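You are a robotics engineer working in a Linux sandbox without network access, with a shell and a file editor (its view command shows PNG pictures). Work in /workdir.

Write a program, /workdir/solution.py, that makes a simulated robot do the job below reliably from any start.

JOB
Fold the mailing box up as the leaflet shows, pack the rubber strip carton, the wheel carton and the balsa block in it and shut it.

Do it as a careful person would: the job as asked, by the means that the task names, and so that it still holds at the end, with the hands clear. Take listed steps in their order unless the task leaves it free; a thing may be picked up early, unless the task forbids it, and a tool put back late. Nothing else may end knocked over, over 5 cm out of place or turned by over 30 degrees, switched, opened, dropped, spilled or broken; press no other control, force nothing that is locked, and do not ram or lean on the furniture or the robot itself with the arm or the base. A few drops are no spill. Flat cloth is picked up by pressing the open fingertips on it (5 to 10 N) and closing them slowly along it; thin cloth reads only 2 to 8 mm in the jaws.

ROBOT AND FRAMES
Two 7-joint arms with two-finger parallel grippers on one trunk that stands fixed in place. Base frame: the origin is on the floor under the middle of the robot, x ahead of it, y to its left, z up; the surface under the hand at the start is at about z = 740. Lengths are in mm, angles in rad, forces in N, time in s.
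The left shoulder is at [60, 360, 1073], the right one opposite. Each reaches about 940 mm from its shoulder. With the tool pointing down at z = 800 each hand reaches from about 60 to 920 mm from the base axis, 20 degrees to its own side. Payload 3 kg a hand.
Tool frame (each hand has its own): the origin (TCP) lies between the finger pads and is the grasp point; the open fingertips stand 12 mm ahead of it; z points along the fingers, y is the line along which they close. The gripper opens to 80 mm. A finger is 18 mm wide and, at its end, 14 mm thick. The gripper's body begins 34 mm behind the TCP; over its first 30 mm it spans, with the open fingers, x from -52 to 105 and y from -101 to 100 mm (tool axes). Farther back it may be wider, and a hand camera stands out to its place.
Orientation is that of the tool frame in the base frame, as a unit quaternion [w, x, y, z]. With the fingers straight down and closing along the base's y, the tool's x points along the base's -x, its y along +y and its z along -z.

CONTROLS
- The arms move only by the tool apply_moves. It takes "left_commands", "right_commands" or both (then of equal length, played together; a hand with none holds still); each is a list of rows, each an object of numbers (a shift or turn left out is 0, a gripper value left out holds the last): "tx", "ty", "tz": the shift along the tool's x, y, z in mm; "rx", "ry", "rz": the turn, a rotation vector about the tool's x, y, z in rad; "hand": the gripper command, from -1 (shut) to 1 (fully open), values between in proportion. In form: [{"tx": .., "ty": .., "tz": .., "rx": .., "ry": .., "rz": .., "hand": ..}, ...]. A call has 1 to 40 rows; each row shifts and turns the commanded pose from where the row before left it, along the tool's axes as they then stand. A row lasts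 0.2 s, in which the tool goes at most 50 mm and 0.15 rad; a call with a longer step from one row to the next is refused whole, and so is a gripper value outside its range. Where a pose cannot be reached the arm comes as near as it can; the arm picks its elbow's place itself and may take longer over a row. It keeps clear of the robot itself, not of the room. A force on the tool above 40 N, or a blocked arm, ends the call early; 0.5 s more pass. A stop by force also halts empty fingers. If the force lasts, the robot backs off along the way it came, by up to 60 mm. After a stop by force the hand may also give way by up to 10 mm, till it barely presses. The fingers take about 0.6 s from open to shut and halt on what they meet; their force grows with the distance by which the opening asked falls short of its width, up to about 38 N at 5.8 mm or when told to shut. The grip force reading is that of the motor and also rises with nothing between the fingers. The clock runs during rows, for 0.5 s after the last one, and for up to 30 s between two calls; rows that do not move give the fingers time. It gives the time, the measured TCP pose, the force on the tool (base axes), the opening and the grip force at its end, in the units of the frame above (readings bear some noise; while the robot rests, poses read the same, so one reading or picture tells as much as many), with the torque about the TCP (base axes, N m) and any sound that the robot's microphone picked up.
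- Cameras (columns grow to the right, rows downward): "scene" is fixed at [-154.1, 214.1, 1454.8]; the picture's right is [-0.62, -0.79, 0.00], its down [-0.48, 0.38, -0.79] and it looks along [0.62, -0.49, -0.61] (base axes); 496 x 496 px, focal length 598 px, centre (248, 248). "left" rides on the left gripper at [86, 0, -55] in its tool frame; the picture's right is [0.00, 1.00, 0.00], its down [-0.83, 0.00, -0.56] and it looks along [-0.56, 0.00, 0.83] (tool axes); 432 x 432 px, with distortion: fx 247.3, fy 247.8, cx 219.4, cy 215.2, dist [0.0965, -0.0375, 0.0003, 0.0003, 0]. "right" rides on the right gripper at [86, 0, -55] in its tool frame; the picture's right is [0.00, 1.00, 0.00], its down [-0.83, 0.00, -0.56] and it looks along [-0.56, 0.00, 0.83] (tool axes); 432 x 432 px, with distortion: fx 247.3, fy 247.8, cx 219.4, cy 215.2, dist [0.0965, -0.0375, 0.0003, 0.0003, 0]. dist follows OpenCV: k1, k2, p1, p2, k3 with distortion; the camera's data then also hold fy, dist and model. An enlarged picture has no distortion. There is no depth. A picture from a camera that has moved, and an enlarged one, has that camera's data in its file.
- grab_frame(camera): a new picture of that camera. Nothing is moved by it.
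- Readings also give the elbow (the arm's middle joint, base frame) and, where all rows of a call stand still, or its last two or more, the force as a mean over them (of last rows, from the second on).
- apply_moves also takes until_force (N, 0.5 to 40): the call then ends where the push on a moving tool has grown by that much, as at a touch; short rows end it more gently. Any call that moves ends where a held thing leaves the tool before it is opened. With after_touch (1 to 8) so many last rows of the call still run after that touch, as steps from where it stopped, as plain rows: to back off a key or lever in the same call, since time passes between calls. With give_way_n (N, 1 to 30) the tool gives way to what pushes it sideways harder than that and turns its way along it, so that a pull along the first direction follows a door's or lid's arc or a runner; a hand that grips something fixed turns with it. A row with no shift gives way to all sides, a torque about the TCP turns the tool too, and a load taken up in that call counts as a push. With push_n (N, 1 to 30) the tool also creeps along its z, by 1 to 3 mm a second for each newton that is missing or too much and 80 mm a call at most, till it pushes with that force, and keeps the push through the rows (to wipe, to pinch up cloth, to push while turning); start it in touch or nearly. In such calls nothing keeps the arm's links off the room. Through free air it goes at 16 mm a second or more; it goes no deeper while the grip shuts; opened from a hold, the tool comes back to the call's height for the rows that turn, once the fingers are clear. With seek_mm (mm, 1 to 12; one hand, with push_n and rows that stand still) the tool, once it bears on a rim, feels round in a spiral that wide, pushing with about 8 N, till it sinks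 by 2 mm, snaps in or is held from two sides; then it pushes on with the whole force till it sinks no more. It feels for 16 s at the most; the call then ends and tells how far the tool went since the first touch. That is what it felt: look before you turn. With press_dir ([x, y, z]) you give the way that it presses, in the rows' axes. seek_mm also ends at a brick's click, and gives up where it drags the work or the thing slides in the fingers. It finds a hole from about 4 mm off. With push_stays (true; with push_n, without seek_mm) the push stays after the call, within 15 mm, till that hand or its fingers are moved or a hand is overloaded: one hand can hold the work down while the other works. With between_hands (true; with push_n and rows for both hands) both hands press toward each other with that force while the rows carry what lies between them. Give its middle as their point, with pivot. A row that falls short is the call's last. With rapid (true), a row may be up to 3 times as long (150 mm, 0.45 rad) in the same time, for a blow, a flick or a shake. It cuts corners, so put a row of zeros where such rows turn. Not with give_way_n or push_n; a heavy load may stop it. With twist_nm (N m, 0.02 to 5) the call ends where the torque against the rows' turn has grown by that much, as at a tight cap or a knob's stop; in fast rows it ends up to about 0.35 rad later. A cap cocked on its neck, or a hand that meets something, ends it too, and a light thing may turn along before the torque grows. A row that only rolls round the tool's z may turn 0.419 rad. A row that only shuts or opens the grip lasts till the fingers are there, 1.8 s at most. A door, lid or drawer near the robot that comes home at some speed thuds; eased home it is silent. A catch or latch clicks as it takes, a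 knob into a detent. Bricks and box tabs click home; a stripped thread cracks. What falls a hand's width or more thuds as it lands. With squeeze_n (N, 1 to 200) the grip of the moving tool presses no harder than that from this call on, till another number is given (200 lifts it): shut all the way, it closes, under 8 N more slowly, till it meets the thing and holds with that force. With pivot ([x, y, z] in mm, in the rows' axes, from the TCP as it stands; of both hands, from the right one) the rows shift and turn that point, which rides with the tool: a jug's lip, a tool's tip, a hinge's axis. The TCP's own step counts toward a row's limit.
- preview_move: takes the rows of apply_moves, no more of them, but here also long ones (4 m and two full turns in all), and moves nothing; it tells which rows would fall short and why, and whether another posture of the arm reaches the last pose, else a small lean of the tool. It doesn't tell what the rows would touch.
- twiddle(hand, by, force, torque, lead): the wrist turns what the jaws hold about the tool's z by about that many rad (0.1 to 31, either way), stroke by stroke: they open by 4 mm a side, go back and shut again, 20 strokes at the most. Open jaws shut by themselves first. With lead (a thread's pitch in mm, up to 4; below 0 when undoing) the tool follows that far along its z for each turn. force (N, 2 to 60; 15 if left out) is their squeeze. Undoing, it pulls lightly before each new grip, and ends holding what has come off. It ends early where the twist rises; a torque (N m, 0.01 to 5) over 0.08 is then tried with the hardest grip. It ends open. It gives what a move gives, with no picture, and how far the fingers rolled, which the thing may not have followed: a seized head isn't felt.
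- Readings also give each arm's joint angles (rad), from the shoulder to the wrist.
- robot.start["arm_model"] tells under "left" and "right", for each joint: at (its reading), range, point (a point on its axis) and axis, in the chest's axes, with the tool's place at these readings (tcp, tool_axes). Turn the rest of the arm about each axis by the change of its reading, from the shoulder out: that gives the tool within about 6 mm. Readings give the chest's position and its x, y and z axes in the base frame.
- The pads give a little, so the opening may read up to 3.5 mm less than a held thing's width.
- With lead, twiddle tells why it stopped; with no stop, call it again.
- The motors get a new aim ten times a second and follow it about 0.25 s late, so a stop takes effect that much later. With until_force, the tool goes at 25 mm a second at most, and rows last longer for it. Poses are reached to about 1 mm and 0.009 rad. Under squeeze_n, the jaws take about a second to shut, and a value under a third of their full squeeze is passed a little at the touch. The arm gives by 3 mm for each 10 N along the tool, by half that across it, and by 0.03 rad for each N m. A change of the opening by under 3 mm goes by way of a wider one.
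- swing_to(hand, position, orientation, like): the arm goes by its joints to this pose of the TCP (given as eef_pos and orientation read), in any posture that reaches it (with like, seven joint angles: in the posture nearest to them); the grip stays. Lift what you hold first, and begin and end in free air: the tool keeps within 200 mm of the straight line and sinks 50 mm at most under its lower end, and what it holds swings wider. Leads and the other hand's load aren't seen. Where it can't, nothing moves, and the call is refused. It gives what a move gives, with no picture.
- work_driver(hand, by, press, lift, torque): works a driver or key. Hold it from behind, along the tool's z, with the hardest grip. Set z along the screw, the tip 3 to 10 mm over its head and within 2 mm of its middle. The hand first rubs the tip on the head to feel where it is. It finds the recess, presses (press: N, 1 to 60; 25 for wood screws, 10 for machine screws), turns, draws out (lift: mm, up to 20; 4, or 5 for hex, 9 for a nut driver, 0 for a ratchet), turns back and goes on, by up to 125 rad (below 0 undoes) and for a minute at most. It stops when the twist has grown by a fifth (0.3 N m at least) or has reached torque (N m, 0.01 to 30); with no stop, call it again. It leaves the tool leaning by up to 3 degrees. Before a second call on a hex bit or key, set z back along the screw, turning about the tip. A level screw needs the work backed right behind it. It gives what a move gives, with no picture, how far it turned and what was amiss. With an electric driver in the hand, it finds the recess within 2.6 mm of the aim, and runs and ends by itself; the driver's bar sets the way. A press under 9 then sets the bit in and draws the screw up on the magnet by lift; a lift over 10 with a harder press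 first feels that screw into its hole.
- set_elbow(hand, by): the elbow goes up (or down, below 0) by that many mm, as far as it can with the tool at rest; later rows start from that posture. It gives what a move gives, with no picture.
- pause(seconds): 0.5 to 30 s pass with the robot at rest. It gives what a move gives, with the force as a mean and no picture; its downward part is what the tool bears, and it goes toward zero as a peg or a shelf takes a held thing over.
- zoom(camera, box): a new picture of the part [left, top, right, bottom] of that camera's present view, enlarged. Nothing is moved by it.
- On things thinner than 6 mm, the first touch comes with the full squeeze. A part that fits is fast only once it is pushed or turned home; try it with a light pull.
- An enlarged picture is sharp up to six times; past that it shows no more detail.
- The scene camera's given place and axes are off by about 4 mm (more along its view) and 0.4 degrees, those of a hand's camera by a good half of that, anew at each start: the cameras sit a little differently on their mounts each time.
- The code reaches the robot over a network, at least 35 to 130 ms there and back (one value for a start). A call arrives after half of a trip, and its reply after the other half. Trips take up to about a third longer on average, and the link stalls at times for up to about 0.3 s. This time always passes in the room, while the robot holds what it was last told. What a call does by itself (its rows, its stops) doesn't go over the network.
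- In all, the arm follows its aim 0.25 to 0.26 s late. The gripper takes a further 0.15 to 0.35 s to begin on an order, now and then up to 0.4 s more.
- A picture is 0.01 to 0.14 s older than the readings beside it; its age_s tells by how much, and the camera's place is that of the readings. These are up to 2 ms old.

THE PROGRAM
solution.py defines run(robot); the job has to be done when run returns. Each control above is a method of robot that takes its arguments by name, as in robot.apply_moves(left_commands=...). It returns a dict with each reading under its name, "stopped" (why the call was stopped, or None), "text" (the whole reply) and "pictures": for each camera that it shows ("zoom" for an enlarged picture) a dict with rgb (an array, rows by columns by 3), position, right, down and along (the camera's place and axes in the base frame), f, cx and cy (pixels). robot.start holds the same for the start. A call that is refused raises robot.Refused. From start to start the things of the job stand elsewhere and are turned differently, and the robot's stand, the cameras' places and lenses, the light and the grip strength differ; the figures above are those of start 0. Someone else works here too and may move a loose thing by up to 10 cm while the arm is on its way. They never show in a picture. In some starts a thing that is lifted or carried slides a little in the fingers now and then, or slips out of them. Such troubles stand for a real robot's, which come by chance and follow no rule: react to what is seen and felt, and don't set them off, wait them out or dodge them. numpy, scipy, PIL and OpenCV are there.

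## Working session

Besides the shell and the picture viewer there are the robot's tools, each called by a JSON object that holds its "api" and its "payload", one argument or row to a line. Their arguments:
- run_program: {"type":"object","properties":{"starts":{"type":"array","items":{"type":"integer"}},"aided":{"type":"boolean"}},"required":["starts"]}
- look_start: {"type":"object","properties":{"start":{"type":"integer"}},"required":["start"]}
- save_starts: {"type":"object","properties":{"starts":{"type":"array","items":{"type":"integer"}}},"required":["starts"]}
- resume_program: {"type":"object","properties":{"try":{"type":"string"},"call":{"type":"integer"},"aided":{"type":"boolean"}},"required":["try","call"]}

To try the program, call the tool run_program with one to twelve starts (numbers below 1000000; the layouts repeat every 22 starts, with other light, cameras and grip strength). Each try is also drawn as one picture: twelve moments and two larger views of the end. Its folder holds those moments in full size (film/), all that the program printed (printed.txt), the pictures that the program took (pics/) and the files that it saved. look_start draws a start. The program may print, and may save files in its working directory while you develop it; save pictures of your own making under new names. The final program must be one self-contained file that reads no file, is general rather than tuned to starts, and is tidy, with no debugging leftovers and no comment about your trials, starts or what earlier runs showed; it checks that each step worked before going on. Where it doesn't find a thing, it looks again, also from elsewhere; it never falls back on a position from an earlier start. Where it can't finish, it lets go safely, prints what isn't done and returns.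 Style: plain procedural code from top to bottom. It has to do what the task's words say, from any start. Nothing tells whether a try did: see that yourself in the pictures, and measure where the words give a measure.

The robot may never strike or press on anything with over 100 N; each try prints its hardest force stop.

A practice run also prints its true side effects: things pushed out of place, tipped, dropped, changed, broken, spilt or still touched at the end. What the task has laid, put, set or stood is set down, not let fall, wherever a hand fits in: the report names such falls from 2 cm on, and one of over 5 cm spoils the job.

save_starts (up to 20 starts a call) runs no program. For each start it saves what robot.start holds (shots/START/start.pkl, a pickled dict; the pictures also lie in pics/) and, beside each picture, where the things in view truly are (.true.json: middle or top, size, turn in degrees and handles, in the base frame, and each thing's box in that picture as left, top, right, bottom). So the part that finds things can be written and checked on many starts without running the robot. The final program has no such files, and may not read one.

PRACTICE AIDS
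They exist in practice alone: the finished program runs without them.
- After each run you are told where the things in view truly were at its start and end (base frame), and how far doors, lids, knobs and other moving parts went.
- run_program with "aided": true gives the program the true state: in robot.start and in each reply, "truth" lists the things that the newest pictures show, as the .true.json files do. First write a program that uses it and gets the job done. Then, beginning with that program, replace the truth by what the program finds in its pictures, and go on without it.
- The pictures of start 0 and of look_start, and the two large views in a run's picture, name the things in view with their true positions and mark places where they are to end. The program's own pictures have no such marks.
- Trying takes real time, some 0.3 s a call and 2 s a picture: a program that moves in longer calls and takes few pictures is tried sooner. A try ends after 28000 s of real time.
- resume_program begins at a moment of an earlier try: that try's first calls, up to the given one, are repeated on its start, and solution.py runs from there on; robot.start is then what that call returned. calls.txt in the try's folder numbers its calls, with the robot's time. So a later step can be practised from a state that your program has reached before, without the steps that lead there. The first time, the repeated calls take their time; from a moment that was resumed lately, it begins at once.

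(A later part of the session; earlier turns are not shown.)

```bash
cd /workdir; ls; ls src dev; cat src/mk; cat src/a_base.py src/b_arm.py src/c_model.py
```

```text
dev
pics
runs
shots
solution.py
src
start0
dev:
arm.py
body.py
e1.py
e10.py
e11.py
e12.py
e13.py
e14.py
e15.py
e16.py
e17.py
e18.py
e2.py
e3.py
e4.py
e5.py
e6.py
e7.py
e8.py
e9.py
kin.py
lib0.py
lib1.py
mk
mont.py
p
plan.py
truths.py

src:
a_base.py
b_arm.py
c_model.py
d_plan.py
e_move.py
f_see.py
fake.py
g_find.py
ld.py
mk
vt.py
x_survey.py
#!/bin/sh
cd /workdir/src; cat "$@" > /workdir/solution.py
"""Fold the mailing box, pack the two cartons and the balsa block in it and shut it.

Lengths are in mm and angles in degrees unless said otherwise. A pose is (position, rotation matrix).
The box's frame stands on the table under the middle of the bottom panel, with y toward the lid.
A step that goes wrong raises RuntimeError; the hands then back off, look again and repeat it.
"""
import heapq

import cv2
import numpy as np
from scipy.optimize import least_squares
from scipy.spatial.transform import Rotation

TABLE = 740.0
TIP = 12.3                  # from the TCP to the fingertips
CARD = 3.0
HOVER = 130.0               # fingertip height between steps
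UP = np.array([0.0, 0.0, 1.0])
SIDE = {"left": 1, "right": -1}
OTHER = {"left": "right", "right": "left"}

S = {}                      # the robot, its last readings and all that is known of the table


# ---------------------------------------------------------------- geometry

def vec(*values):
    return np.array(values, float)


def sin(degrees):
    return np.sin(np.radians(degrees))


def cos(degrees):
    return np.cos(np.radians(degrees))


def heading(azimuth):
    return vec(cos(azimuth), sin(azimuth), 0)


def turn(axis, degrees):
    return Rotation.from_rotvec(np.radians(degrees) * np.asarray(axis, float)).as_matrix()


def tool(camera, lean=0, toward=0):
    """Fingers down, the camera on the side of one azimuth, the wrist leaning toward another."""
    return turn(heading(toward + 90), lean) @ turn(UP, camera - 180) @ np.diag([-1.0, 1, -1])


def frame(place=None):
    """The pose of a place (x, y, yaw) on the table; the box's if none is given."""
    x, y, yaw = S["box"] if place is None else place
    return vec(x, y, TABLE), turn(UP, yaw)


def to_base(points, place=None):
    origin, axes = frame(place)
    return np.asarray(points, float) @ axes.T + origin


def to_box(points, place=None):
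    origin, axes = frame(place)
    return (np.asarray(points, float) - origin) @ axes


def tips_at(point, rotation, place=None):
    """The TCP pose that puts the middle of the fingertips at a point; both are given in the box's frame."""
    return to_base(vec(*point) - TIP * rotation[:, 2], place), frame(place)[1] @ rotation


def raised(pose, by):
    return pose[0] + by * UP, pose[1]


def half_width(rotation, direction):
    """How far the shut fingertips reach from their middle in a direction."""
    return 9 * abs(rotation[:, 0] @ direction) + 13.3 * abs(rotation[:, 1] @ direction)


def rotation_vector(matrix):
    return Rotation.from_matrix(matrix).as_rotvec()


# ---------------------------------------------------------------- the arms' shape

LINKS = [(0, 0, 0), (0, 0, -1), (0, 316, 1), (82.5, 0, 1), (-82.5, 384, -1), (0, 0, 1), (88, 0, 1)]
JOINT_SIGN = vec(1, 1, 1, -1, 1, -1, 1)
JOINT_LOW = vec(-2.86, -1.72, -2.86, 0.1, -2.86, -0.57, -3.64)
JOINT_HIGH = vec(2.86, 1.72, 2.86, 3.03, 2.86, 3.12, 2.07)
JOINT_SEED = vec(-1.33, 0.47, 1.51, 2.56, -0.77, 0.7, -0.77)
# Balls that fill an arm: link, centre in that link's frame, radius. The last two are the fingers.
BALLS = np.array(
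    [(2, 0, 0, -60, 58), (2, 0, 0, -110, 60), (2, 82, 60, 0, 56), (2, 82, 20, 0, 56),
     (3, 0, 0, 20, 56), (3, 0, 0, 60, 56), (3, -82, 100, 0, 58), (3, -82, 60, 0, 56),
     (4, 0, 30, 0, 52), (4, 0, 80, 0, 50), (4, 0, 0, -220, 56), (4, 0, 45, -180, 45),
     (4, 0, 75, -135, 34), (4, 0, 85, -90, 33), (4, 0, 90, -50, 34), (4, 0, -10, 0, 52),
     (5, 88, 36, 0, 46), (5, 88, 0, 0, 46), (5, 88, -20, 0, 45), (5, 44, 0, 0, 48), (6, 0, 0, 75, 46)]
    + [(7, 0, y, z, 25) for y in (-81, -49, -16, 16, 49, 81) for z in (-59, -80)]
    + [(7, -38, 0, -60, 19), (7, -38, 0, -76, 19), (7, 86, 0, -58, 22), (7, 60, 0, -72, 14), (7, 38, 0, -85, 14),
       (7, 0, 0, -22, 22), (7, 0, 0, 0, 16)], float)
BALL_LINK = BALLS[:, 0].astype(int)


def link_frames(hand, joints):
    """The frames of the seven links and of the tool. The left arm is the right one's mirror image."""
    at = np.eye(4)
    at[:3, 3] = 60, -360, 1073
    frames = []
    for (a, d, twist), angle in zip(LINKS, joints * JOINT_SIGN + [0, 0, 0, 0, 0, np.pi, 0]):
        flat, c, s = 1.0 - abs(twist), np.cos(angle), np.sin(angle)
        at = at @ np.array([[c, -s, 0, a], [s * flat, c * flat, -twist, -d * twist],
                            [s * twist, c * twist, flat, d * flat], [0, 0, 0, 1]])
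        frames.append(at)
    frames = np.array(frames + [at @ np.array([[-1, 0, 0, 0], [0, -1, 0, 0], [0, 0, 1, 207.0], [0, 0, 0, 1]])])
    if hand == "left":
        frames[:, 1, :] *= -1
        frames[7, :3, 1] *= -1
    return frames


def balls_of(hand, joints):
    frames = link_frames(hand, joints)[BALL_LINK]
    return np.einsum("nij,nj->ni", frames[:, :3, :3], BALLS[:, 1:4]) + frames[:, :3, 3]


def arm_gap(one, other):
    """The least gap between two arms; either may be a stack of postures."""
    apart = np.linalg.norm(one[..., :, None, :] - other[..., None, :, :], axis=-1)
    return (apart - BALLS[:, 4, None] - BALLS[:, 4]).min()


def swivel_of(hand, frames):
    """How far the elbow is swung outward from upright."""
    shoulder, elbow, wrist = frames[[0, 3, 5], :3, 3]
    along = (wrist - shoulder) / np.linalg.norm(wrist - shoulder)
    out = vec(-along[1], along[0], 0) / np.hypot(along[0], along[1])
    return np.degrees(np.arctan2((elbow - shoulder) @ out * SIDE[hand], (elbow - shoulder) @ np.cross(along, out)))


def joints_for(hand, pose, joints, swivel=None):
    """Damped inverse kinematics from a nearby posture. Gives the joints and whether they reach the pose."""
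    for _ in range(60):
        frames = link_frames(hand, joints)
        shift, spin = (pose[0] - frames[7, :3, 3]) / 1000, rotation_vector(pose[1] @ frames[7, :3, :3].T)
        far, askew = np.linalg.norm(shift), np.linalg.norm(spin)
        swing = 0 if swivel is None else np.radians(swivel - swivel_of(hand, frames))
        if far < 0.0004 and askew < 0.002 and abs(swing) < 0.02:
            break
        axes = frames[:7, :3, 2] * JOINT_SIGN[:, None] * -SIDE[hand]
        jacobian = np.r_[np.cross(axes, frames[7, :3, 3] - frames[:7, :3, 3]).T / 1000, axes.T]
        inverse = jacobian.T @ np.linalg.inv(jacobian @ jacobian.T + 1e-4 * np.eye(6))
        change = inverse @ np.r_[shift, spin] / max(1, far / 0.05, askew / 0.2)
        if swivel is not None:
            along, upper = frames[5, :3, 3] - frames[0, :3, 3], frames[3, :3, 3] - frames[0, :3, 3]
            way = np.cross(along / np.linalg.norm(along), upper) * -SIDE[hand]
            slope = np.r_[np.cross(axes[:3], upper) @ way / (way @ way), 0, 0, 0, 0]
            free = slope - inverse @ jacobian @ slope
            change += free * np.clip(swing, -0.15, 0.15) / max(slope @ free, 0.02)
        joints = np.clip(joints + change, JOINT_LOW, JOINT_HIGH)
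    return joints, far < 0.002 and askew < 0.01


def posture_for(hand, pose, swivel):
    """Joints for a pose with the elbow up, found without a nearby posture."""
    joints = JOINT_SEED.copy()
    frames = link_frames(hand, joints)
    wanted, has = pose[0] - frames[0, :3, 3], frames[7, :3, 3] - frames[0, :3, 3]
    joints[0] -= SIDE[hand] * (np.arctan2(wanted[1], wanted[0]) - np.arctan2(has[1], has[0]))
    x = link_frames(hand, joints)[7, :3, :3].T @ pose[1][:, 0]
    middle = (JOINT_LOW[6] + JOINT_HIGH[6]) / 2
    joints[6] = (joints[6] - SIDE[hand] * np.arctan2(x[1], x[0]) - middle + np.pi) % (2 * np.pi) - np.pi + middle
    joints, reached = joints_for(hand, pose, np.clip(joints, JOINT_LOW, JOINT_HIGH), swivel)
    if not reached and abs(joints[6] - middle) > JOINT_HIGH[6] - middle - 0.02:
        joints[6] = 2 * middle - joints[6]
        joints, reached = joints_for(hand, pose, joints, swivel)
    return joints, reached


# ---------------------------------------------------------------- the box and the things

# Each panel of the flat blank: its parent, a point of its crease, the azimuth from the crease outward, its outline.
PANELS = {
    "bottom": (None, (0, 0), 0, [(-96.5, -79), (96.5, -79), (96.5, 79), (-96.5, 79)]),
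    "front wall": ("bottom", (0, -79), -90, [(-98, -79), (-98, -124.5), (98, -124.5), (98, -79)]),
    "wall top": ("front wall", (0, -124.5), -90, [(-94, -124.5), (-94, -130.7), (94, -130.7), (94, -124.5)]),
    "inner wall": ("wall top", (0, -130.7), -90, [(-94, -130.7), (-91, -174.6), (91, -174.6), (94, -130.7)]),
    "back wall": ("bottom", (0, 79), 90, [(-96.5, 79), (-96.5, 124), (96.5, 124), (96.5, 79)]),
    "lid": ("back wall", (0, 124), 90, [(-92, 124), (-92, 272), (92, 272), (92, 124)]),
    "flap": ("lid", (0, 272), 90, [(-88, 272), (-76, 310), (76, 310), (88, 272)]),
}
SIDES = {-1: "left side", 1: "right side"}
WINGS = {-1: "left wing", 1: "right wing"}
EARS = {(-1, -1): "left front ear", (1, -1): "right front ear", (-1, 1): "left back ear", (1, 1): "right back ear"}
for sx in (-1, 1):
    PANELS[SIDES[sx]] = ("bottom", (96.5 * sx, 0), 90 - 90 * sx,
                         [(x * sx, y) for x, y in ((96.5, -75.6), (141.5, -75.6), (141.5, 75.6), (96.5, 75.6))])
    PANELS[WINGS[sx]] = ("lid", (92 * sx, 0), 90 - 90 * sx,
                         [(x * sx, y) for x, y in ((92, 130.5), (106, 136.5), (118, 149), (129, 171), (129, 251.5), (92, 266))])
    for sy, end in ((-1, 135), (1, 128)):
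        PANELS[EARS[sx, sy]] = (SIDES[sx], (0, 75.6 * sy), 90 * sy,
                                [(x * sx, y * sy) for x, y in ((99.7, 75.6), (99.7, end), (130, end), (140, end - 20), (140, 75.6))])
# For the panels that come to stand with a cut edge uppermost: at which corner of the outline that edge begins.
TOP_EDGE = {"flap": 1, **dict.fromkeys(SIDES.values(), 1), **dict.fromkeys(WINGS.values(), 3), **dict.fromkeys(EARS.values(), 3)}

# Each thing to pack: its size and its place in the box.
THINGS = {
    "rubber strip carton": ((70, 45, 28), (-42, 22)),
    "wheel carton": ((55, 45, 26), (46, 22)),
    "balsa block": ((75, 35, 25), (6, -30)),
}


def panel_frames(angles):
    """For each panel, the rotation and shift that take it from the flat blank to where it is folded."""
    frames = {"bottom": (np.eye(3), np.zeros(3))}
    for name, (parent, crease, outward, _) in PANELS.items():
        if parent:
            rotation, shift = frames[parent]
            fold, pivot = turn(heading(outward - 90), angles[name]), vec(*crease, CARD / 2)
            frames[name] = rotation @ fold, rotation @ (pivot - fold @ pivot) + shift
    return frames


def lies_flat(name):
    return name is None or abs(S["angles"][name]) < 3 and lies_flat(PANELS[name][0])


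def inside(outline, points):
    """Which points lie within a convex outline."""
    corners = np.array(outline, float)
    edges, rays = np.roll(corners, -1, 0) - corners, points[..., None, :2] - corners
    crossed = edges[:, 0] * rays[..., 1] - edges[:, 1] * rays[..., 0]
    return (crossed >= 0).all(-1) | (crossed <= 0).all(-1)
```

```bash
cd /workdir; cat src/d_plan.py src/e_move.py
```

```text
# ---------------------------------------------------------------- planning

CELL = 4.0                  # the maps of the table: cell size, first corner, cells along x and y
MAP_CORNER = vec(60, -900)
MAP_SHAPE = (290, 450)
PARK = {hand: (vec(440, 600 * side, 1120), tool(90 * side)) for hand, side in SIDE.items()}


def map_at(grid, points):
    cells = np.round((points[..., :2] - MAP_CORNER) / CELL).astype(int)
    return grid[np.clip(cells[..., 0], 0, MAP_SHAPE[0] - 1), np.clip(cells[..., 1], 0, MAP_SHAPE[1] - 1)]


def block_gap(points, centre, axes, half):
    return np.linalg.norm(np.maximum(abs((points - centre) @ axes) - half, 0), axis=-1)


def room_gap(balls, spare=()):
    """The least gap of an arm's postures to all around it, apart from the panels and things in spare."""
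    radius = BALLS[:, 4]
    gaps = [(balls[..., :-2, 2] - radius[:-2] - TABLE).min()]
    for height, away in S["clutter"]:
        gaps.append((np.hypot(map_at(away, balls), np.maximum(balls[..., 2] - TABLE - height, 0)) - radius).min())
    for side in SIDE.values():
        gaps.append((block_gap(balls, vec(60, 360 * side, 900), np.eye(3), vec(85, 85, 230)) - radius)[..., 4:].min())
    for name, place in S["things"].items():
        if name not in spare:
            gaps.append((block_gap(balls, *frame(place), THINGS[name][0] / vec(2, 2, 1)) - radius).min())
    if S["box"] is not None:
        in_box = to_box(balls)
        for name, (rotation, shift) in panel_frames(S["angles"]).items():
            if name not in spare and not lies_flat(name):
                low, high = np.min(PANELS[name][3], 0), np.max(PANELS[name][3], 0)
                middle = rotation @ vec(*(low + high) / 2, CARD / 2) + shift
                gap = block_gap(in_box, middle, rotation, vec(*(high - low) / 2, CARD / 2)) - radius
                gaps.append(gap[..., :-2].min() + 12)       # the box is known closely, so it needs less room
    return min(gaps)


def postures(hand, option):
    """The ways in which an arm goes through an option's poses: each with its merit, first joints and balls."""
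    ways = []
    if option.get("hand", hand) != hand:
        return ways
    if max(np.linalg.norm(p - 207 * r[:, 2] - vec(60, 360 * SIDE[hand], 1073)) for p, r in option["poses"]) > 810:
        return ways
    for swivel in (15, 35, 55, 75):
        joints, reached = posture_for(hand, option["poses"][0], swivel)
        path = [joints]
        for pose in option["poses"][1:]:
            if reached:
                joints, reached = joints_for(hand, pose, joints)
                path.append(joints)
        path = np.array(path)
        margin = min((path - JOINT_LOW).min(), (JOINT_HIGH - path).min(), (path[:, 3].min() - 0.6) / 2)
        if reached and margin > 0.04:
            balls = np.array([balls_of(hand, joints) for joints in path])
            room = room_gap(balls, option.get("spare", ()))
            if room > 2:
                merit = 100 * min(margin, 0.3) + 2 * min(room, 14) - 0.05 * abs(swivel - 40) - option.get("cost", 0)
                ways.append((merit, path[0], balls))
    return ways


def choose(works, holds=None):
    """The best option for a working hand and for the other one, which is parked if it has nothing to hold."""
    best = None
    for hand, other in OTHER.items():
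        working = [(way, option) for option in works for way in postures(hand, option)]
        others = holds or [{"poses": [PARK[other]]}]
        holding = [(way, option) for option in others for way in postures(other, option)] if working else []
        for work_way, work in working:
            for hold_way, hold in holding:
                merit = work_way[0] + hold_way[0]
                if best is None or merit + 35 > best[0]:
                    gap = arm_gap(work_way[2][:, None], hold_way[2])
                    if gap > 10 and (best is None or merit + min(gap, 35) > best[0]):
                        best = (merit + min(gap, 35), dict(work, hand=hand, joints=work_way[1]),
                                dict(hold, hand=other, joints=hold_way[1]))
    if best is None:
        raise RuntimeError("no posture of the arms reaches there")
    return best[1:]


def swing_path(hand, start, end):
    """The balls along a swing by the joints, or None where it is unsafe or the robot would refuse it."""
    path = np.array([balls_of(hand, joints) for joints in np.linspace(start, end, int(abs(end - start).max() / 0.06) + 2)])
    tcp = path[:, -1]
    line = tcp[-1] - tcp[0]
    share = np.clip((tcp - tcp[0]) @ line / max(line @ line, 1), 0, 1)
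    if np.linalg.norm(tcp - tcp[0] - share[:, None] * line, axis=1).max() > 185:
        return None
    lowest = min(tcp[0, 2], tcp[-1, 2])
    if tcp[:, 2].min() < max(lowest - 40, min(lowest - 5, TABLE + 100)):
        return None
    return path if room_gap(path) > min(20, room_gap(path[[0, -1]]) - 3) else None


def route(goals, barred):
    """The shortest list of swings that brings the hands to their goals with the arms clear of each other."""
    stops = {}
    for hand in SIDE:
        here = (pose_of(hand), joints_of(hand))
        stops[hand] = [here, goals.get(hand, here)]
        for pose, joints in stops[hand][:2]:
            high = raised(pose, max(TABLE + 340 - pose[0][2], 60))
            for via in (high, ((high[0] + PARK[hand][0]) / 2, high[1]), (PARK[hand][0], high[1])):
                joints, reached = joints_for(hand, via, joints, 40)
                if reached:
                    stops[hand].append((via, joints))
        stops[hand].append((PARK[hand], posture_for(hand, PARK[hand], 35)[0]))
    balls = {hand: [balls_of(hand, joints) for _, joints in stops[hand]] for hand in SIDE}
    first = tuple(int(hand not in goals) for hand in SIDE)
    paths, done, queue = {}, set(), [(0, first, first, [])]
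    while queue:
        cost, state, before, swings = heapq.heappop(queue)
        if state in done:
            continue
        if swings:
            hand = swings[-1][0]
            k = list(SIDE).index(hand)
            leg = (hand, before[k], state[k])
            if leg not in paths:
                paths[leg] = swing_path(hand, stops[hand][before[k]][1], stops[hand][state[k]][1])
            path, still = paths[leg], balls[OTHER[hand]][state[1 - k]]
            ends = [balls[hand][before[k]], balls[hand][state[k]]]
            if path is None or arm_gap(path, still) < max(8, min(35, arm_gap(np.array(ends), still) - 3)):
                continue
        if state == (1, 1):
            return swings
        done.add(state)
        for k, hand in enumerate(SIDE):
            for n, (pose, joints) in enumerate(stops[hand]):
                if n != state[k] and (hand, *np.round(pose[0] / 10)) not in barred:
                    after = (n, state[1]) if k == 0 else (state[0], n)
                    length = 1 + abs(joints - stops[hand][state[k]][1]).max()
                    heapq.heappush(queue, (cost + length + 1e-6 * len(queue), after, state, swings + [(hand, pose, joints)]))
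    raise RuntimeError("no safe way for the arms")


# ---------------------------------------------------------------- moving

def call(control, **arguments):
    reply = getattr(S["robot"], control)(**arguments)
    S["readings"].update(reply)
    S["clicks"] += sum(line.count("click") for line in reply["text"].split("\n") if "heard" in line)
    return reply


def pose_of(hand):
    w, x, y, z = S["readings"][hand + "_orientation"]
    return vec(*S["readings"][hand + "_eef_pos"]), Rotation.from_quat([x, y, z, w]).as_matrix()


def joints_of(hand):
    return vec(*S["readings"][hand + "_joint angles"])


def width_of(hand):
    return S["readings"][hand + "_grip_width"]


def tips_of(hand):
    position, rotation = pose_of(hand)
    return to_box(position + TIP * rotation[:, 2])


def force_on(hand):
    return vec(*S["readings"][hand + "_ft_force"]) @ frame()[1]


def move(hand, poses, step=45.0, grip=None, rest=0, **options):
    """Takes a hand straight through poses, in rows of at most step. Tells whether it ended at a touch."""
    position, rotation = S["aim"][hand]
    joints, still = joints_of(hand), balls_of(OTHER[hand], joints_of(OTHER[hand]))
    least = min(4, arm_gap(balls_of(hand, joints), still) - 2)
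    rows = []
    for pose in poses:
        shift, spin = pose[0] - position, rotation_vector(rotation.T @ pose[1])
        count = int(max(np.linalg.norm(shift) / step, np.linalg.norm(spin) / 0.14)) + 1
        for _ in range(count):
            rows.append(dict(zip(("tx", "ty", "tz", "rx", "ry", "rz"), np.r_[shift @ rotation, spin] / count)))
            position, rotation = position + shift / count, rotation @ Rotation.from_rotvec(spin / count).as_matrix()
            joints = joints_for(hand, (position, rotation), joints)[0]
            if arm_gap(balls_of(hand, joints), still) < least:
                raise RuntimeError("the arms would touch")
    rows = [{key: float(value) for key, value in row.items()} for row in rows] + [{"tx": 0.0} for _ in range(rest)]
    if grip is not None:
        rows[0]["hand"] = grip / 40 - 1
    for first in range(0, len(rows), 40):
        reply = call("apply_moves", **{hand + "_commands": rows[first:first + 40]}, **options)
        if reply["stopped"] or "out of reach" in reply["text"]:
            S["aim"][hand] = pose_of(hand)
            if "until_force" in options and reply["stopped"] and "limit" not in reply["stopped"]:
                return True
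            if reply["stopped"] or np.linalg.norm(pose_of(hand)[0] - position) > 4:
                S["aim"][OTHER[hand]] = pose_of(OTHER[hand]) if reply["stopped"] else S["aim"][OTHER[hand]]
                raise RuntimeError(f"the {hand} hand did not get through: {reply['stopped'] or 'out of reach'}")
            return False
    S["aim"][hand] = position, rotation
    return False


def set_grip(hand, width, **options):
    call("apply_moves", **{hand + "_commands": [{"hand": width / 40 - 1}]}, **options)


def lift(hand, height=HOVER):
    """Straight up till the fingertips are at least this high."""
    by = TABLE + height + TIP - S["aim"][hand][0][2]
    if by > 1:
        move(hand, [raised(S["aim"][hand], min(by, 12)), raised(S["aim"][hand], by)])


def go(*options):
    """Swings the hands of chosen options to their first poses."""
    barred = set()
    while True:
        goals = {option["hand"]: (option["poses"][0], option["joints"]) for option in options
                 if abs(option["joints"] - joints_of(option["hand"])).max() > 0.06
                 or np.linalg.norm(option["poses"][0][0] - S["aim"][option["hand"]][0]) > 10}
        if not goals:
            return
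        for hand, pose, joints in route(goals, barred):
            x, y, z, w = Rotation.from_matrix(pose[1]).as_quat().tolist()
            try:
                reply = call("swing_to", hand=hand, position=pose[0].tolist(), orientation=[w, x, y, z], like=joints.tolist())
            except S["robot"].Refused:
                barred.add((hand, *np.round(pose[0] / 10)))
                break
            S["aim"][hand] = pose_of(hand) if reply["stopped"] else pose
            if reply["stopped"]:
                raise RuntimeError(f"the {hand} arm was stopped: {reply['stopped']}")
        else:
            return
```

```bash
cd /workdir; cat src/f_see.py src/g_find.py src/x_survey.py
```

```text
# ---------------------------------------------------------------- pictures

def prepare(picture, hand, joints):
    """Adds what the searches need: colours relative to the table's wood, and the arms that may hide things."""
    rgb = cv2.GaussianBlur(picture["rgb"].astype(np.float32), (0, 0), 0.6)
    red, green, blue = np.moveaxis(np.log(rgb + 8), 2, 0)
    if (rgb[..., 1] > 250).mean() > 0.4:        # over-exposed: only blue still tells wood from card
        green = np.where((rgb[..., 1] > 248) & (rgb[..., 2] < 246), blue + 0.3, green)
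    red = np.where(rgb[..., 0] > 248, np.maximum(red, green + 0.62 * (green - blue)), red)
    colours = np.dstack([red - blue, green - (red + blue) / 2, green])      # warmth, greenness, brightness
    woody = colours[(colours[..., 0] > 0.25) & (colours[..., 0] < 0.8) & (abs(colours[..., 1] - 0.05) < 0.1)]
    wood = vec(0.5, 0.06, 5.1)
    if len(woody) > 2000:
        paleness = woody[:, 1] + 0.1 * woody[:, 2]      # the floor is darker and redder than the table
        wood = np.median(woody[paleness > np.percentile(paleness, 55)], 0)
    arms = [np.c_[balls_of(arm, joints[arm]), BALLS[:, 4] + 6][BALL_LINK < (6 if arm == hand else 8)] for arm in SIDE]
    return dict(picture, hand=hand, rgb=rgb, colours=(colours - wood).astype(np.float32), arms=np.vstack(arms),
                axes=np.column_stack([picture["right"], picture["down"], picture["along"]]))


def take_picture(hand):
    return prepare(call("grab_frame", camera=hand)["pictures"][hand], hand, {arm: joints_of(arm) for arm in SIDE})


def project(picture, points, mount=None):
    """Pixels of points in the base frame, allowing for how the camera sits on its mount."""
    mount = S["mounts"][picture["hand"]] if mount is None else mount
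    rays = ((points - picture["position"]) @ picture["axes"] - mount[:3]) @ Rotation.from_rotvec(mount[3:], degrees=True).as_matrix()
    x, y = np.clip(np.moveaxis(rays[..., :2] / np.maximum(rays[..., 2:], 1), -1, 0), -1.2, 1.2)
    k1, k2, p1, p2, k3 = picture["dist"]
    r2 = x * x + y * y
    grown = 1 + r2 * (k1 + r2 * (k2 + r2 * k3))
    return np.stack([picture["cx"] + picture["f"] * (x * grown + 2 * p1 * x * y + p2 * (r2 + 2 * x * x)),
                     picture["cy"] + picture["fy"] * (y * grown + p1 * (r2 + 2 * y * y) + 2 * p2 * x * y)], -1)


def in_view(picture, points):
    """Which points the picture shows above its own fingers and past the arms."""
    pixels = project(picture, points)
    shown = (pixels.min(-1) > 3) & (pixels[..., 0] < picture["rgb"].shape[1] - 4) & (pixels[..., 1] < picture["cy"] + 0.23 * picture["fy"])
    rays = points - picture["position"]
    length = np.linalg.norm(rays, axis=-1)
    for ball in picture["arms"]:
        centre = ball[:3] - picture["position"]
        along = rays @ centre / length
        shown &= (centre @ centre - along ** 2 > ball[3] ** 2) | (along < 0) | (along > length + ball[3])
    return shown


def sample(image, pixels):
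    pixels = pixels.astype(np.float32)
    return cv2.remap(image, pixels[..., 0], pixels[..., 1], cv2.INTER_LINEAR, borderMode=cv2.BORDER_REPLICATE)


def grid_points(corner, shape, cell, height):
    x, y = np.meshgrid(corner[0] + cell * np.arange(shape[0]), corner[1] + cell * np.arange(shape[1]), indexing="ij")
    return np.dstack([x, y, np.full(shape, TABLE + height)])


def from_above(picture, points):
    """The picture's colours at a grid of points, and which of them it shows."""
    return sample(picture["colours"], project(picture, points)), in_view(picture, points)


def is_card(colours):
    return (colours[..., 0] < -0.22) & (colours[..., 0] > -0.75) & (abs(colours[..., 1] + 0.06) < 0.09) & (colours[..., 2] > -0.35)


def is_wood(colours):
    return (abs(colours[..., 0]) < 0.17) & (abs(colours[..., 1]) < 0.04) & (abs(colours[..., 2] + 0.15) < 0.45)


def to_cells(points):
    """Map cells of points, as OpenCV draws them."""
    return np.round((points[..., 1::-1] - MAP_CORNER[::-1]) / CELL).astype(np.int32)


def draw_box(place):
    """The map cells under the box as it is folded now."""
    drawn = np.zeros(MAP_SHAPE, np.uint8)
    for name, (rotation, shift) in panel_frames(S["angles"]).items():
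        corners = np.c_[PANELS[name][3], np.zeros(len(PANELS[name][3]))] @ rotation.T + shift
        cv2.fillPoly(drawn, [to_cells(to_base(corners, place))], 1)
    return drawn


def grown(mask, by):
    size = 2 * int(abs(by) / CELL) + 1
    return (cv2.dilate if by > 0 else cv2.erode)(mask.astype(np.uint8), cv2.getStructuringElement(cv2.MORPH_ELLIPSE, (size, size)))


# ---------------------------------------------------------------- finding the box

def search_box(pictures):
    """The place at which the box's outline best matches the card seen from above."""
    points = grid_points(MAP_CORNER, MAP_SHAPE, CELL, CARD)
    votes, views = np.zeros(MAP_SHAPE), np.zeros(MAP_SHAPE)
    for picture in pictures:
        colours, shown = from_above(picture, points)
        votes += shown * (2.0 * is_card(colours) - 1)
        views += shown
    card = (votes / np.maximum(views, 1)).astype(np.float32)
    middle, best = MAP_CORNER + 100 * CELL, (-np.inf, None)
    for yaw in range(-180, 180, 4):
        drawn = draw_box((*middle, yaw))[:201, :201]
        ring = grown(drawn, 24) - grown(drawn, 4)
        match = cv2.filter2D(card, -1, (drawn / drawn.sum() - ring / ring.sum()).astype(np.float32), borderType=cv2.BORDER_CONSTANT)
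        if match.max() > best[0]:
            best = match.max(), vec(*(MAP_CORNER + CELL * vec(*np.unravel_index(match.argmax(), MAP_SHAPE))), yaw)
    return best[1]


def along_edge(start, end, spacing=7.0):
    count = int(np.linalg.norm(end - start) / spacing)
    return start + (np.arange(count)[:, None] + 1) / (count + 1) * (end - start)


def top_edge(name, angles):
    """Points along the cut edge that is uppermost when a panel stands, and the direction of that edge."""
    start, end = (vec(*corner, CARD / 2) for corner in PANELS[name][3][TOP_EDGE[name]:][:2])
    rotation, shift = panel_frames(angles)[name]
    return along_edge(start, end, np.linalg.norm(end - start) / 14) @ rotation.T + shift, rotation @ (end - start)


def box_edges():
    """Points on the box's sharp edges, each with the edge's direction and the way out of the card.

    A flat panel shows as a bright rim against the table. A standing one shows its cut edge as a dark line,
    which has no way out.
    """
    rows = []
    flat = [name for name in PANELS if lies_flat(name)]
    for name in flat:
        corners = np.c_[PANELS[name][3], np.full(len(PANELS[name][3]), CARD)]
        for start, end in zip(corners, np.roll(corners, -1, 0)):
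            out = np.cross(end - start, UP) / np.linalg.norm(end - start)
            out *= np.sign(out @ (start - corners.mean(0)))
            for point in along_edge(start, end):
                beside = [other for other in PANELS if inside(PANELS[other][3], point + 5 * out)]
                if not beside or all(other in EARS.values() and other not in flat and PANELS[other][0] != name for other in beside):
                    rows.append([point, end - start, out])
    for name in TOP_EDGE:
        if 60 < S["angles"][name] < 120:
            points, direction = top_edge(name, S["angles"])
            rows += [[point, direction, np.zeros(3)] for point in points]
    if S["angles"]["inner wall"] > 60:
        rows += [[point, heading(0), heading(-90)] for point in along_edge(vec(-85, -80.5, 47.5), vec(85, -80.5, 47.5), 5)]
    return np.array(rows)


def unhidden(picture, points):
    """Which points of the box's frame no standing panel or arm hides."""
    shown = in_view(picture, to_base(points))
    for name, (rotation, shift) in panel_frames(S["angles"]).items():
        if not lies_flat(name):
            eye, flat = (to_box(picture["position"]) - shift) @ rotation - CARD / 2 * UP, (points - shift) @ rotation - CARD / 2 * UP
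            share = eye[2] / (eye[2] - flat[:, 2] + 1e-9)
            shown &= ~((share > 0) & (share < 0.97) & inside(PANELS[name][3], eye + share[:, None] * (flat - eye)))
    return shown


def across_edge(picture, points, directions):
    """The pixels of edge points and the picture's direction across the edge at each."""
    pixels = project(picture, points)
    along = project(picture, points + directions / np.linalg.norm(directions, axis=-1, keepdims=True)) - pixels
    return pixels, along[:, ::-1] * [1, -1] / (np.linalg.norm(along, axis=1, keepdims=True) + 1e-9)


def dark_line(picture, pixels, across, offsets):
    """How much darker than both its neighbours the picture is at offsets across an edge."""
    spread = max(2.5, 0.02 * picture["f"] * 180 / (picture["position"][2] - TABLE))
    left, middle, right = (sample(picture["colours"][..., 2], pixels[:, None] + (offsets + aside)[:, None] * across[:, None])
                           for aside in (-spread, 0, spread))
    return 0.7 * np.minimum(left, right) + 0.3 * np.maximum(left, right) - middle


def match_edges(picture, edges, reach):
    """Looks across each edge for where it truly is. Gives the points found, their pixels and directions across."""
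    edges = edges[unhidden(picture, edges[:, 0]) & unhidden(picture, edges[:, 0] + 5 * edges[:, 2])]
    if len(edges) == 0:
        return np.zeros((0, 3)), np.zeros((0, 2)), np.zeros((0, 2)), 0
    points = to_base(edges[:, 0])
    pixels, across = across_edge(picture, points, edges[:, 1] @ frame()[1].T)
    outward = ((project(picture, to_base(edges[:, 0] + edges[:, 2])) - pixels) * across).sum(1)
    across *= np.where(outward < 0, -1, 1)[:, None]
    offsets = np.arange(-reach, reach + 0.1, 0.25)
    within, beyond = (sample(picture["rgb"][..., 2], pixels[:, None] + (offsets + aside)[:, None] * across[:, None]) for aside in (-1, 1))
    rim = (within - beyond) / (within.max(1, keepdims=True) + 10)
    strength = np.where(edges[:, 2].any(1)[:, None], rim, dark_line(picture, pixels, across, offsets) / 2)
    found = strength.max(1) > 0.04
    best = offsets[(strength * (1 - 0.3 * (offsets / reach) ** 2)).argmax(1)]
    return edges[found, 0], (pixels + best[:, None] * across)[found], across[found], len(edges)


def fit_box(pictures, calibrate=False):
    """Fits the box's place to the edges in pictures, and with calibrate the cameras' mounts too.

    Tells whether enough of the edges were found where they should be.
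    """
    edges, before = box_edges(), S["box"].copy()
    slack = np.tile([2.5, 2.5, 2.5, 0.25, 0.25, 0.25], 2)

    def misses(values):
        mounts = dict(zip(SIDE, values[3:].reshape(2, 6))) if calibrate else S["mounts"]
        return np.concatenate([((project(picture, to_base(points, values[:3]), mounts[picture["hand"]]) - pixels) * across).sum(1)
                               for picture, (points, pixels, across, _) in zip(pictures, matches)])

    def weighted(values):
        return np.r_[misses(values) * weights, (values[:3] - before) / [10, 10, 4], values[3:] / slack[:len(values) - 3] * 2]

    values = np.r_[S["box"], S["mounts"]["left"], S["mounts"]["right"]] if calibrate else S["box"].copy()
    for reach in (12, 8, 5, 3, 2):
        matches = [match_edges(picture, edges, reach) for picture in pictures]
        for _ in range(2):
            weights = 1 / np.sqrt(1 + (misses(values) / (0.35 * reach)) ** 2)
            values = least_squares(weighted, values, method="lm").x
        S["box"] = values[:3]
        if calibrate:
            S["mounts"] = dict(zip(SIDE, values[3:].reshape(2, 6)))
    close = (abs(misses(values)) < 1.3).sum()
    S["fit"] = close, sum(match[3] for match in matches)
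    if close >= max(20, 0.5 * sum(match[3] for match in matches)):
        return True
    S["box"] = before
    return False


def standing_angle(picture, name):
    """The angle at which a panel's cut edge shows best, or 0 if the panel does not stand."""
    angles, scores = np.arange(45, 125, 1.0), []
    for angle in angles:
        points, direction = top_edge(name, dict(S["angles"], **{name: angle}))
        pixels, across = across_edge(picture, to_base(points), frame()[1] @ direction)
        darkness = dark_line(picture, pixels, across, np.zeros(1))[:, 0][in_view(picture, to_base(points))]
        scores.append(np.clip(darkness, -0.1, 0.6).mean() if len(darkness) >= 5 else -0.1)
    scores = np.convolve(scores, [0.25, 0.5, 0.25], "same")
    S["score"] = scores.max()
    return angles[scores.argmax()] if scores.max() > 0.1 else 0.0

import pickle
def snap(hand,tag):
    r=call('grab_frame',camera=hand); p=dict(r['pictures'][hand]); p['joints']={h:joints_of(h) for h in SIDE}; p['hand']=hand; p['tag']=tag; p['width']=width_of(hand)
    S['log'].append(p)
    for t in r.get('truth',[]): S['T'][t['name']]=t
def view_option(point,camera,height,place,lean=21,cost=0,hand=None):
    R=tool(camera,lean,camera+180)
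    o={'poses':[tips_at(vec(*point,height)-R@vec(86,0,-55-TIP),R,place)],'cost':cost}
    if hand: o['hand']=hand
    return o
def run(robot):
    S.update(robot=robot,readings=dict(robot.start),clicks=0,box=None,things={},angles={n:0.0 for n in PANELS},clutter=[(280,np.zeros(MAP_SHAPE))],log=[],T={})
    for t in robot.start.get('truth',[]): S['T'][t['name']]=t
    S['aim']={h:pose_of(h) for h in SIDE}
    for h in SIDE: lift(h,340)
    Z=(0,0,0)
    a,b=choose([view_option((560,230),90,560,Z,hand='left')],[view_option((560,-270),-90,560,Z,hand='right')]); go(a,b)
    snap('left','high'); snap('right','high')
    t=S['T']['mailing box']; S['box']=vec(*t['centre'][:2],t['yaw'])
    for h,y,cams in (('left',90,(90,)),('left',210,(0,180)),('right',-70,(-90,)),('right',-230,(0,180))):
        if 1:
            try:
                go(*choose([view_option((x,y+d),c,440,None,hand=h,cost=abs(x)/20+abs(d)/20) for c in cams for x in (0,-70,70) for d in (0,70,-70)])); snap(h,'close')
            except RuntimeError as e: print(h,cams,e)
    print('t',S['readings']['t'])
    pickle.dump(dict(pics=S['log'],T=S['T']),open('survey.pkl','wb'))
```

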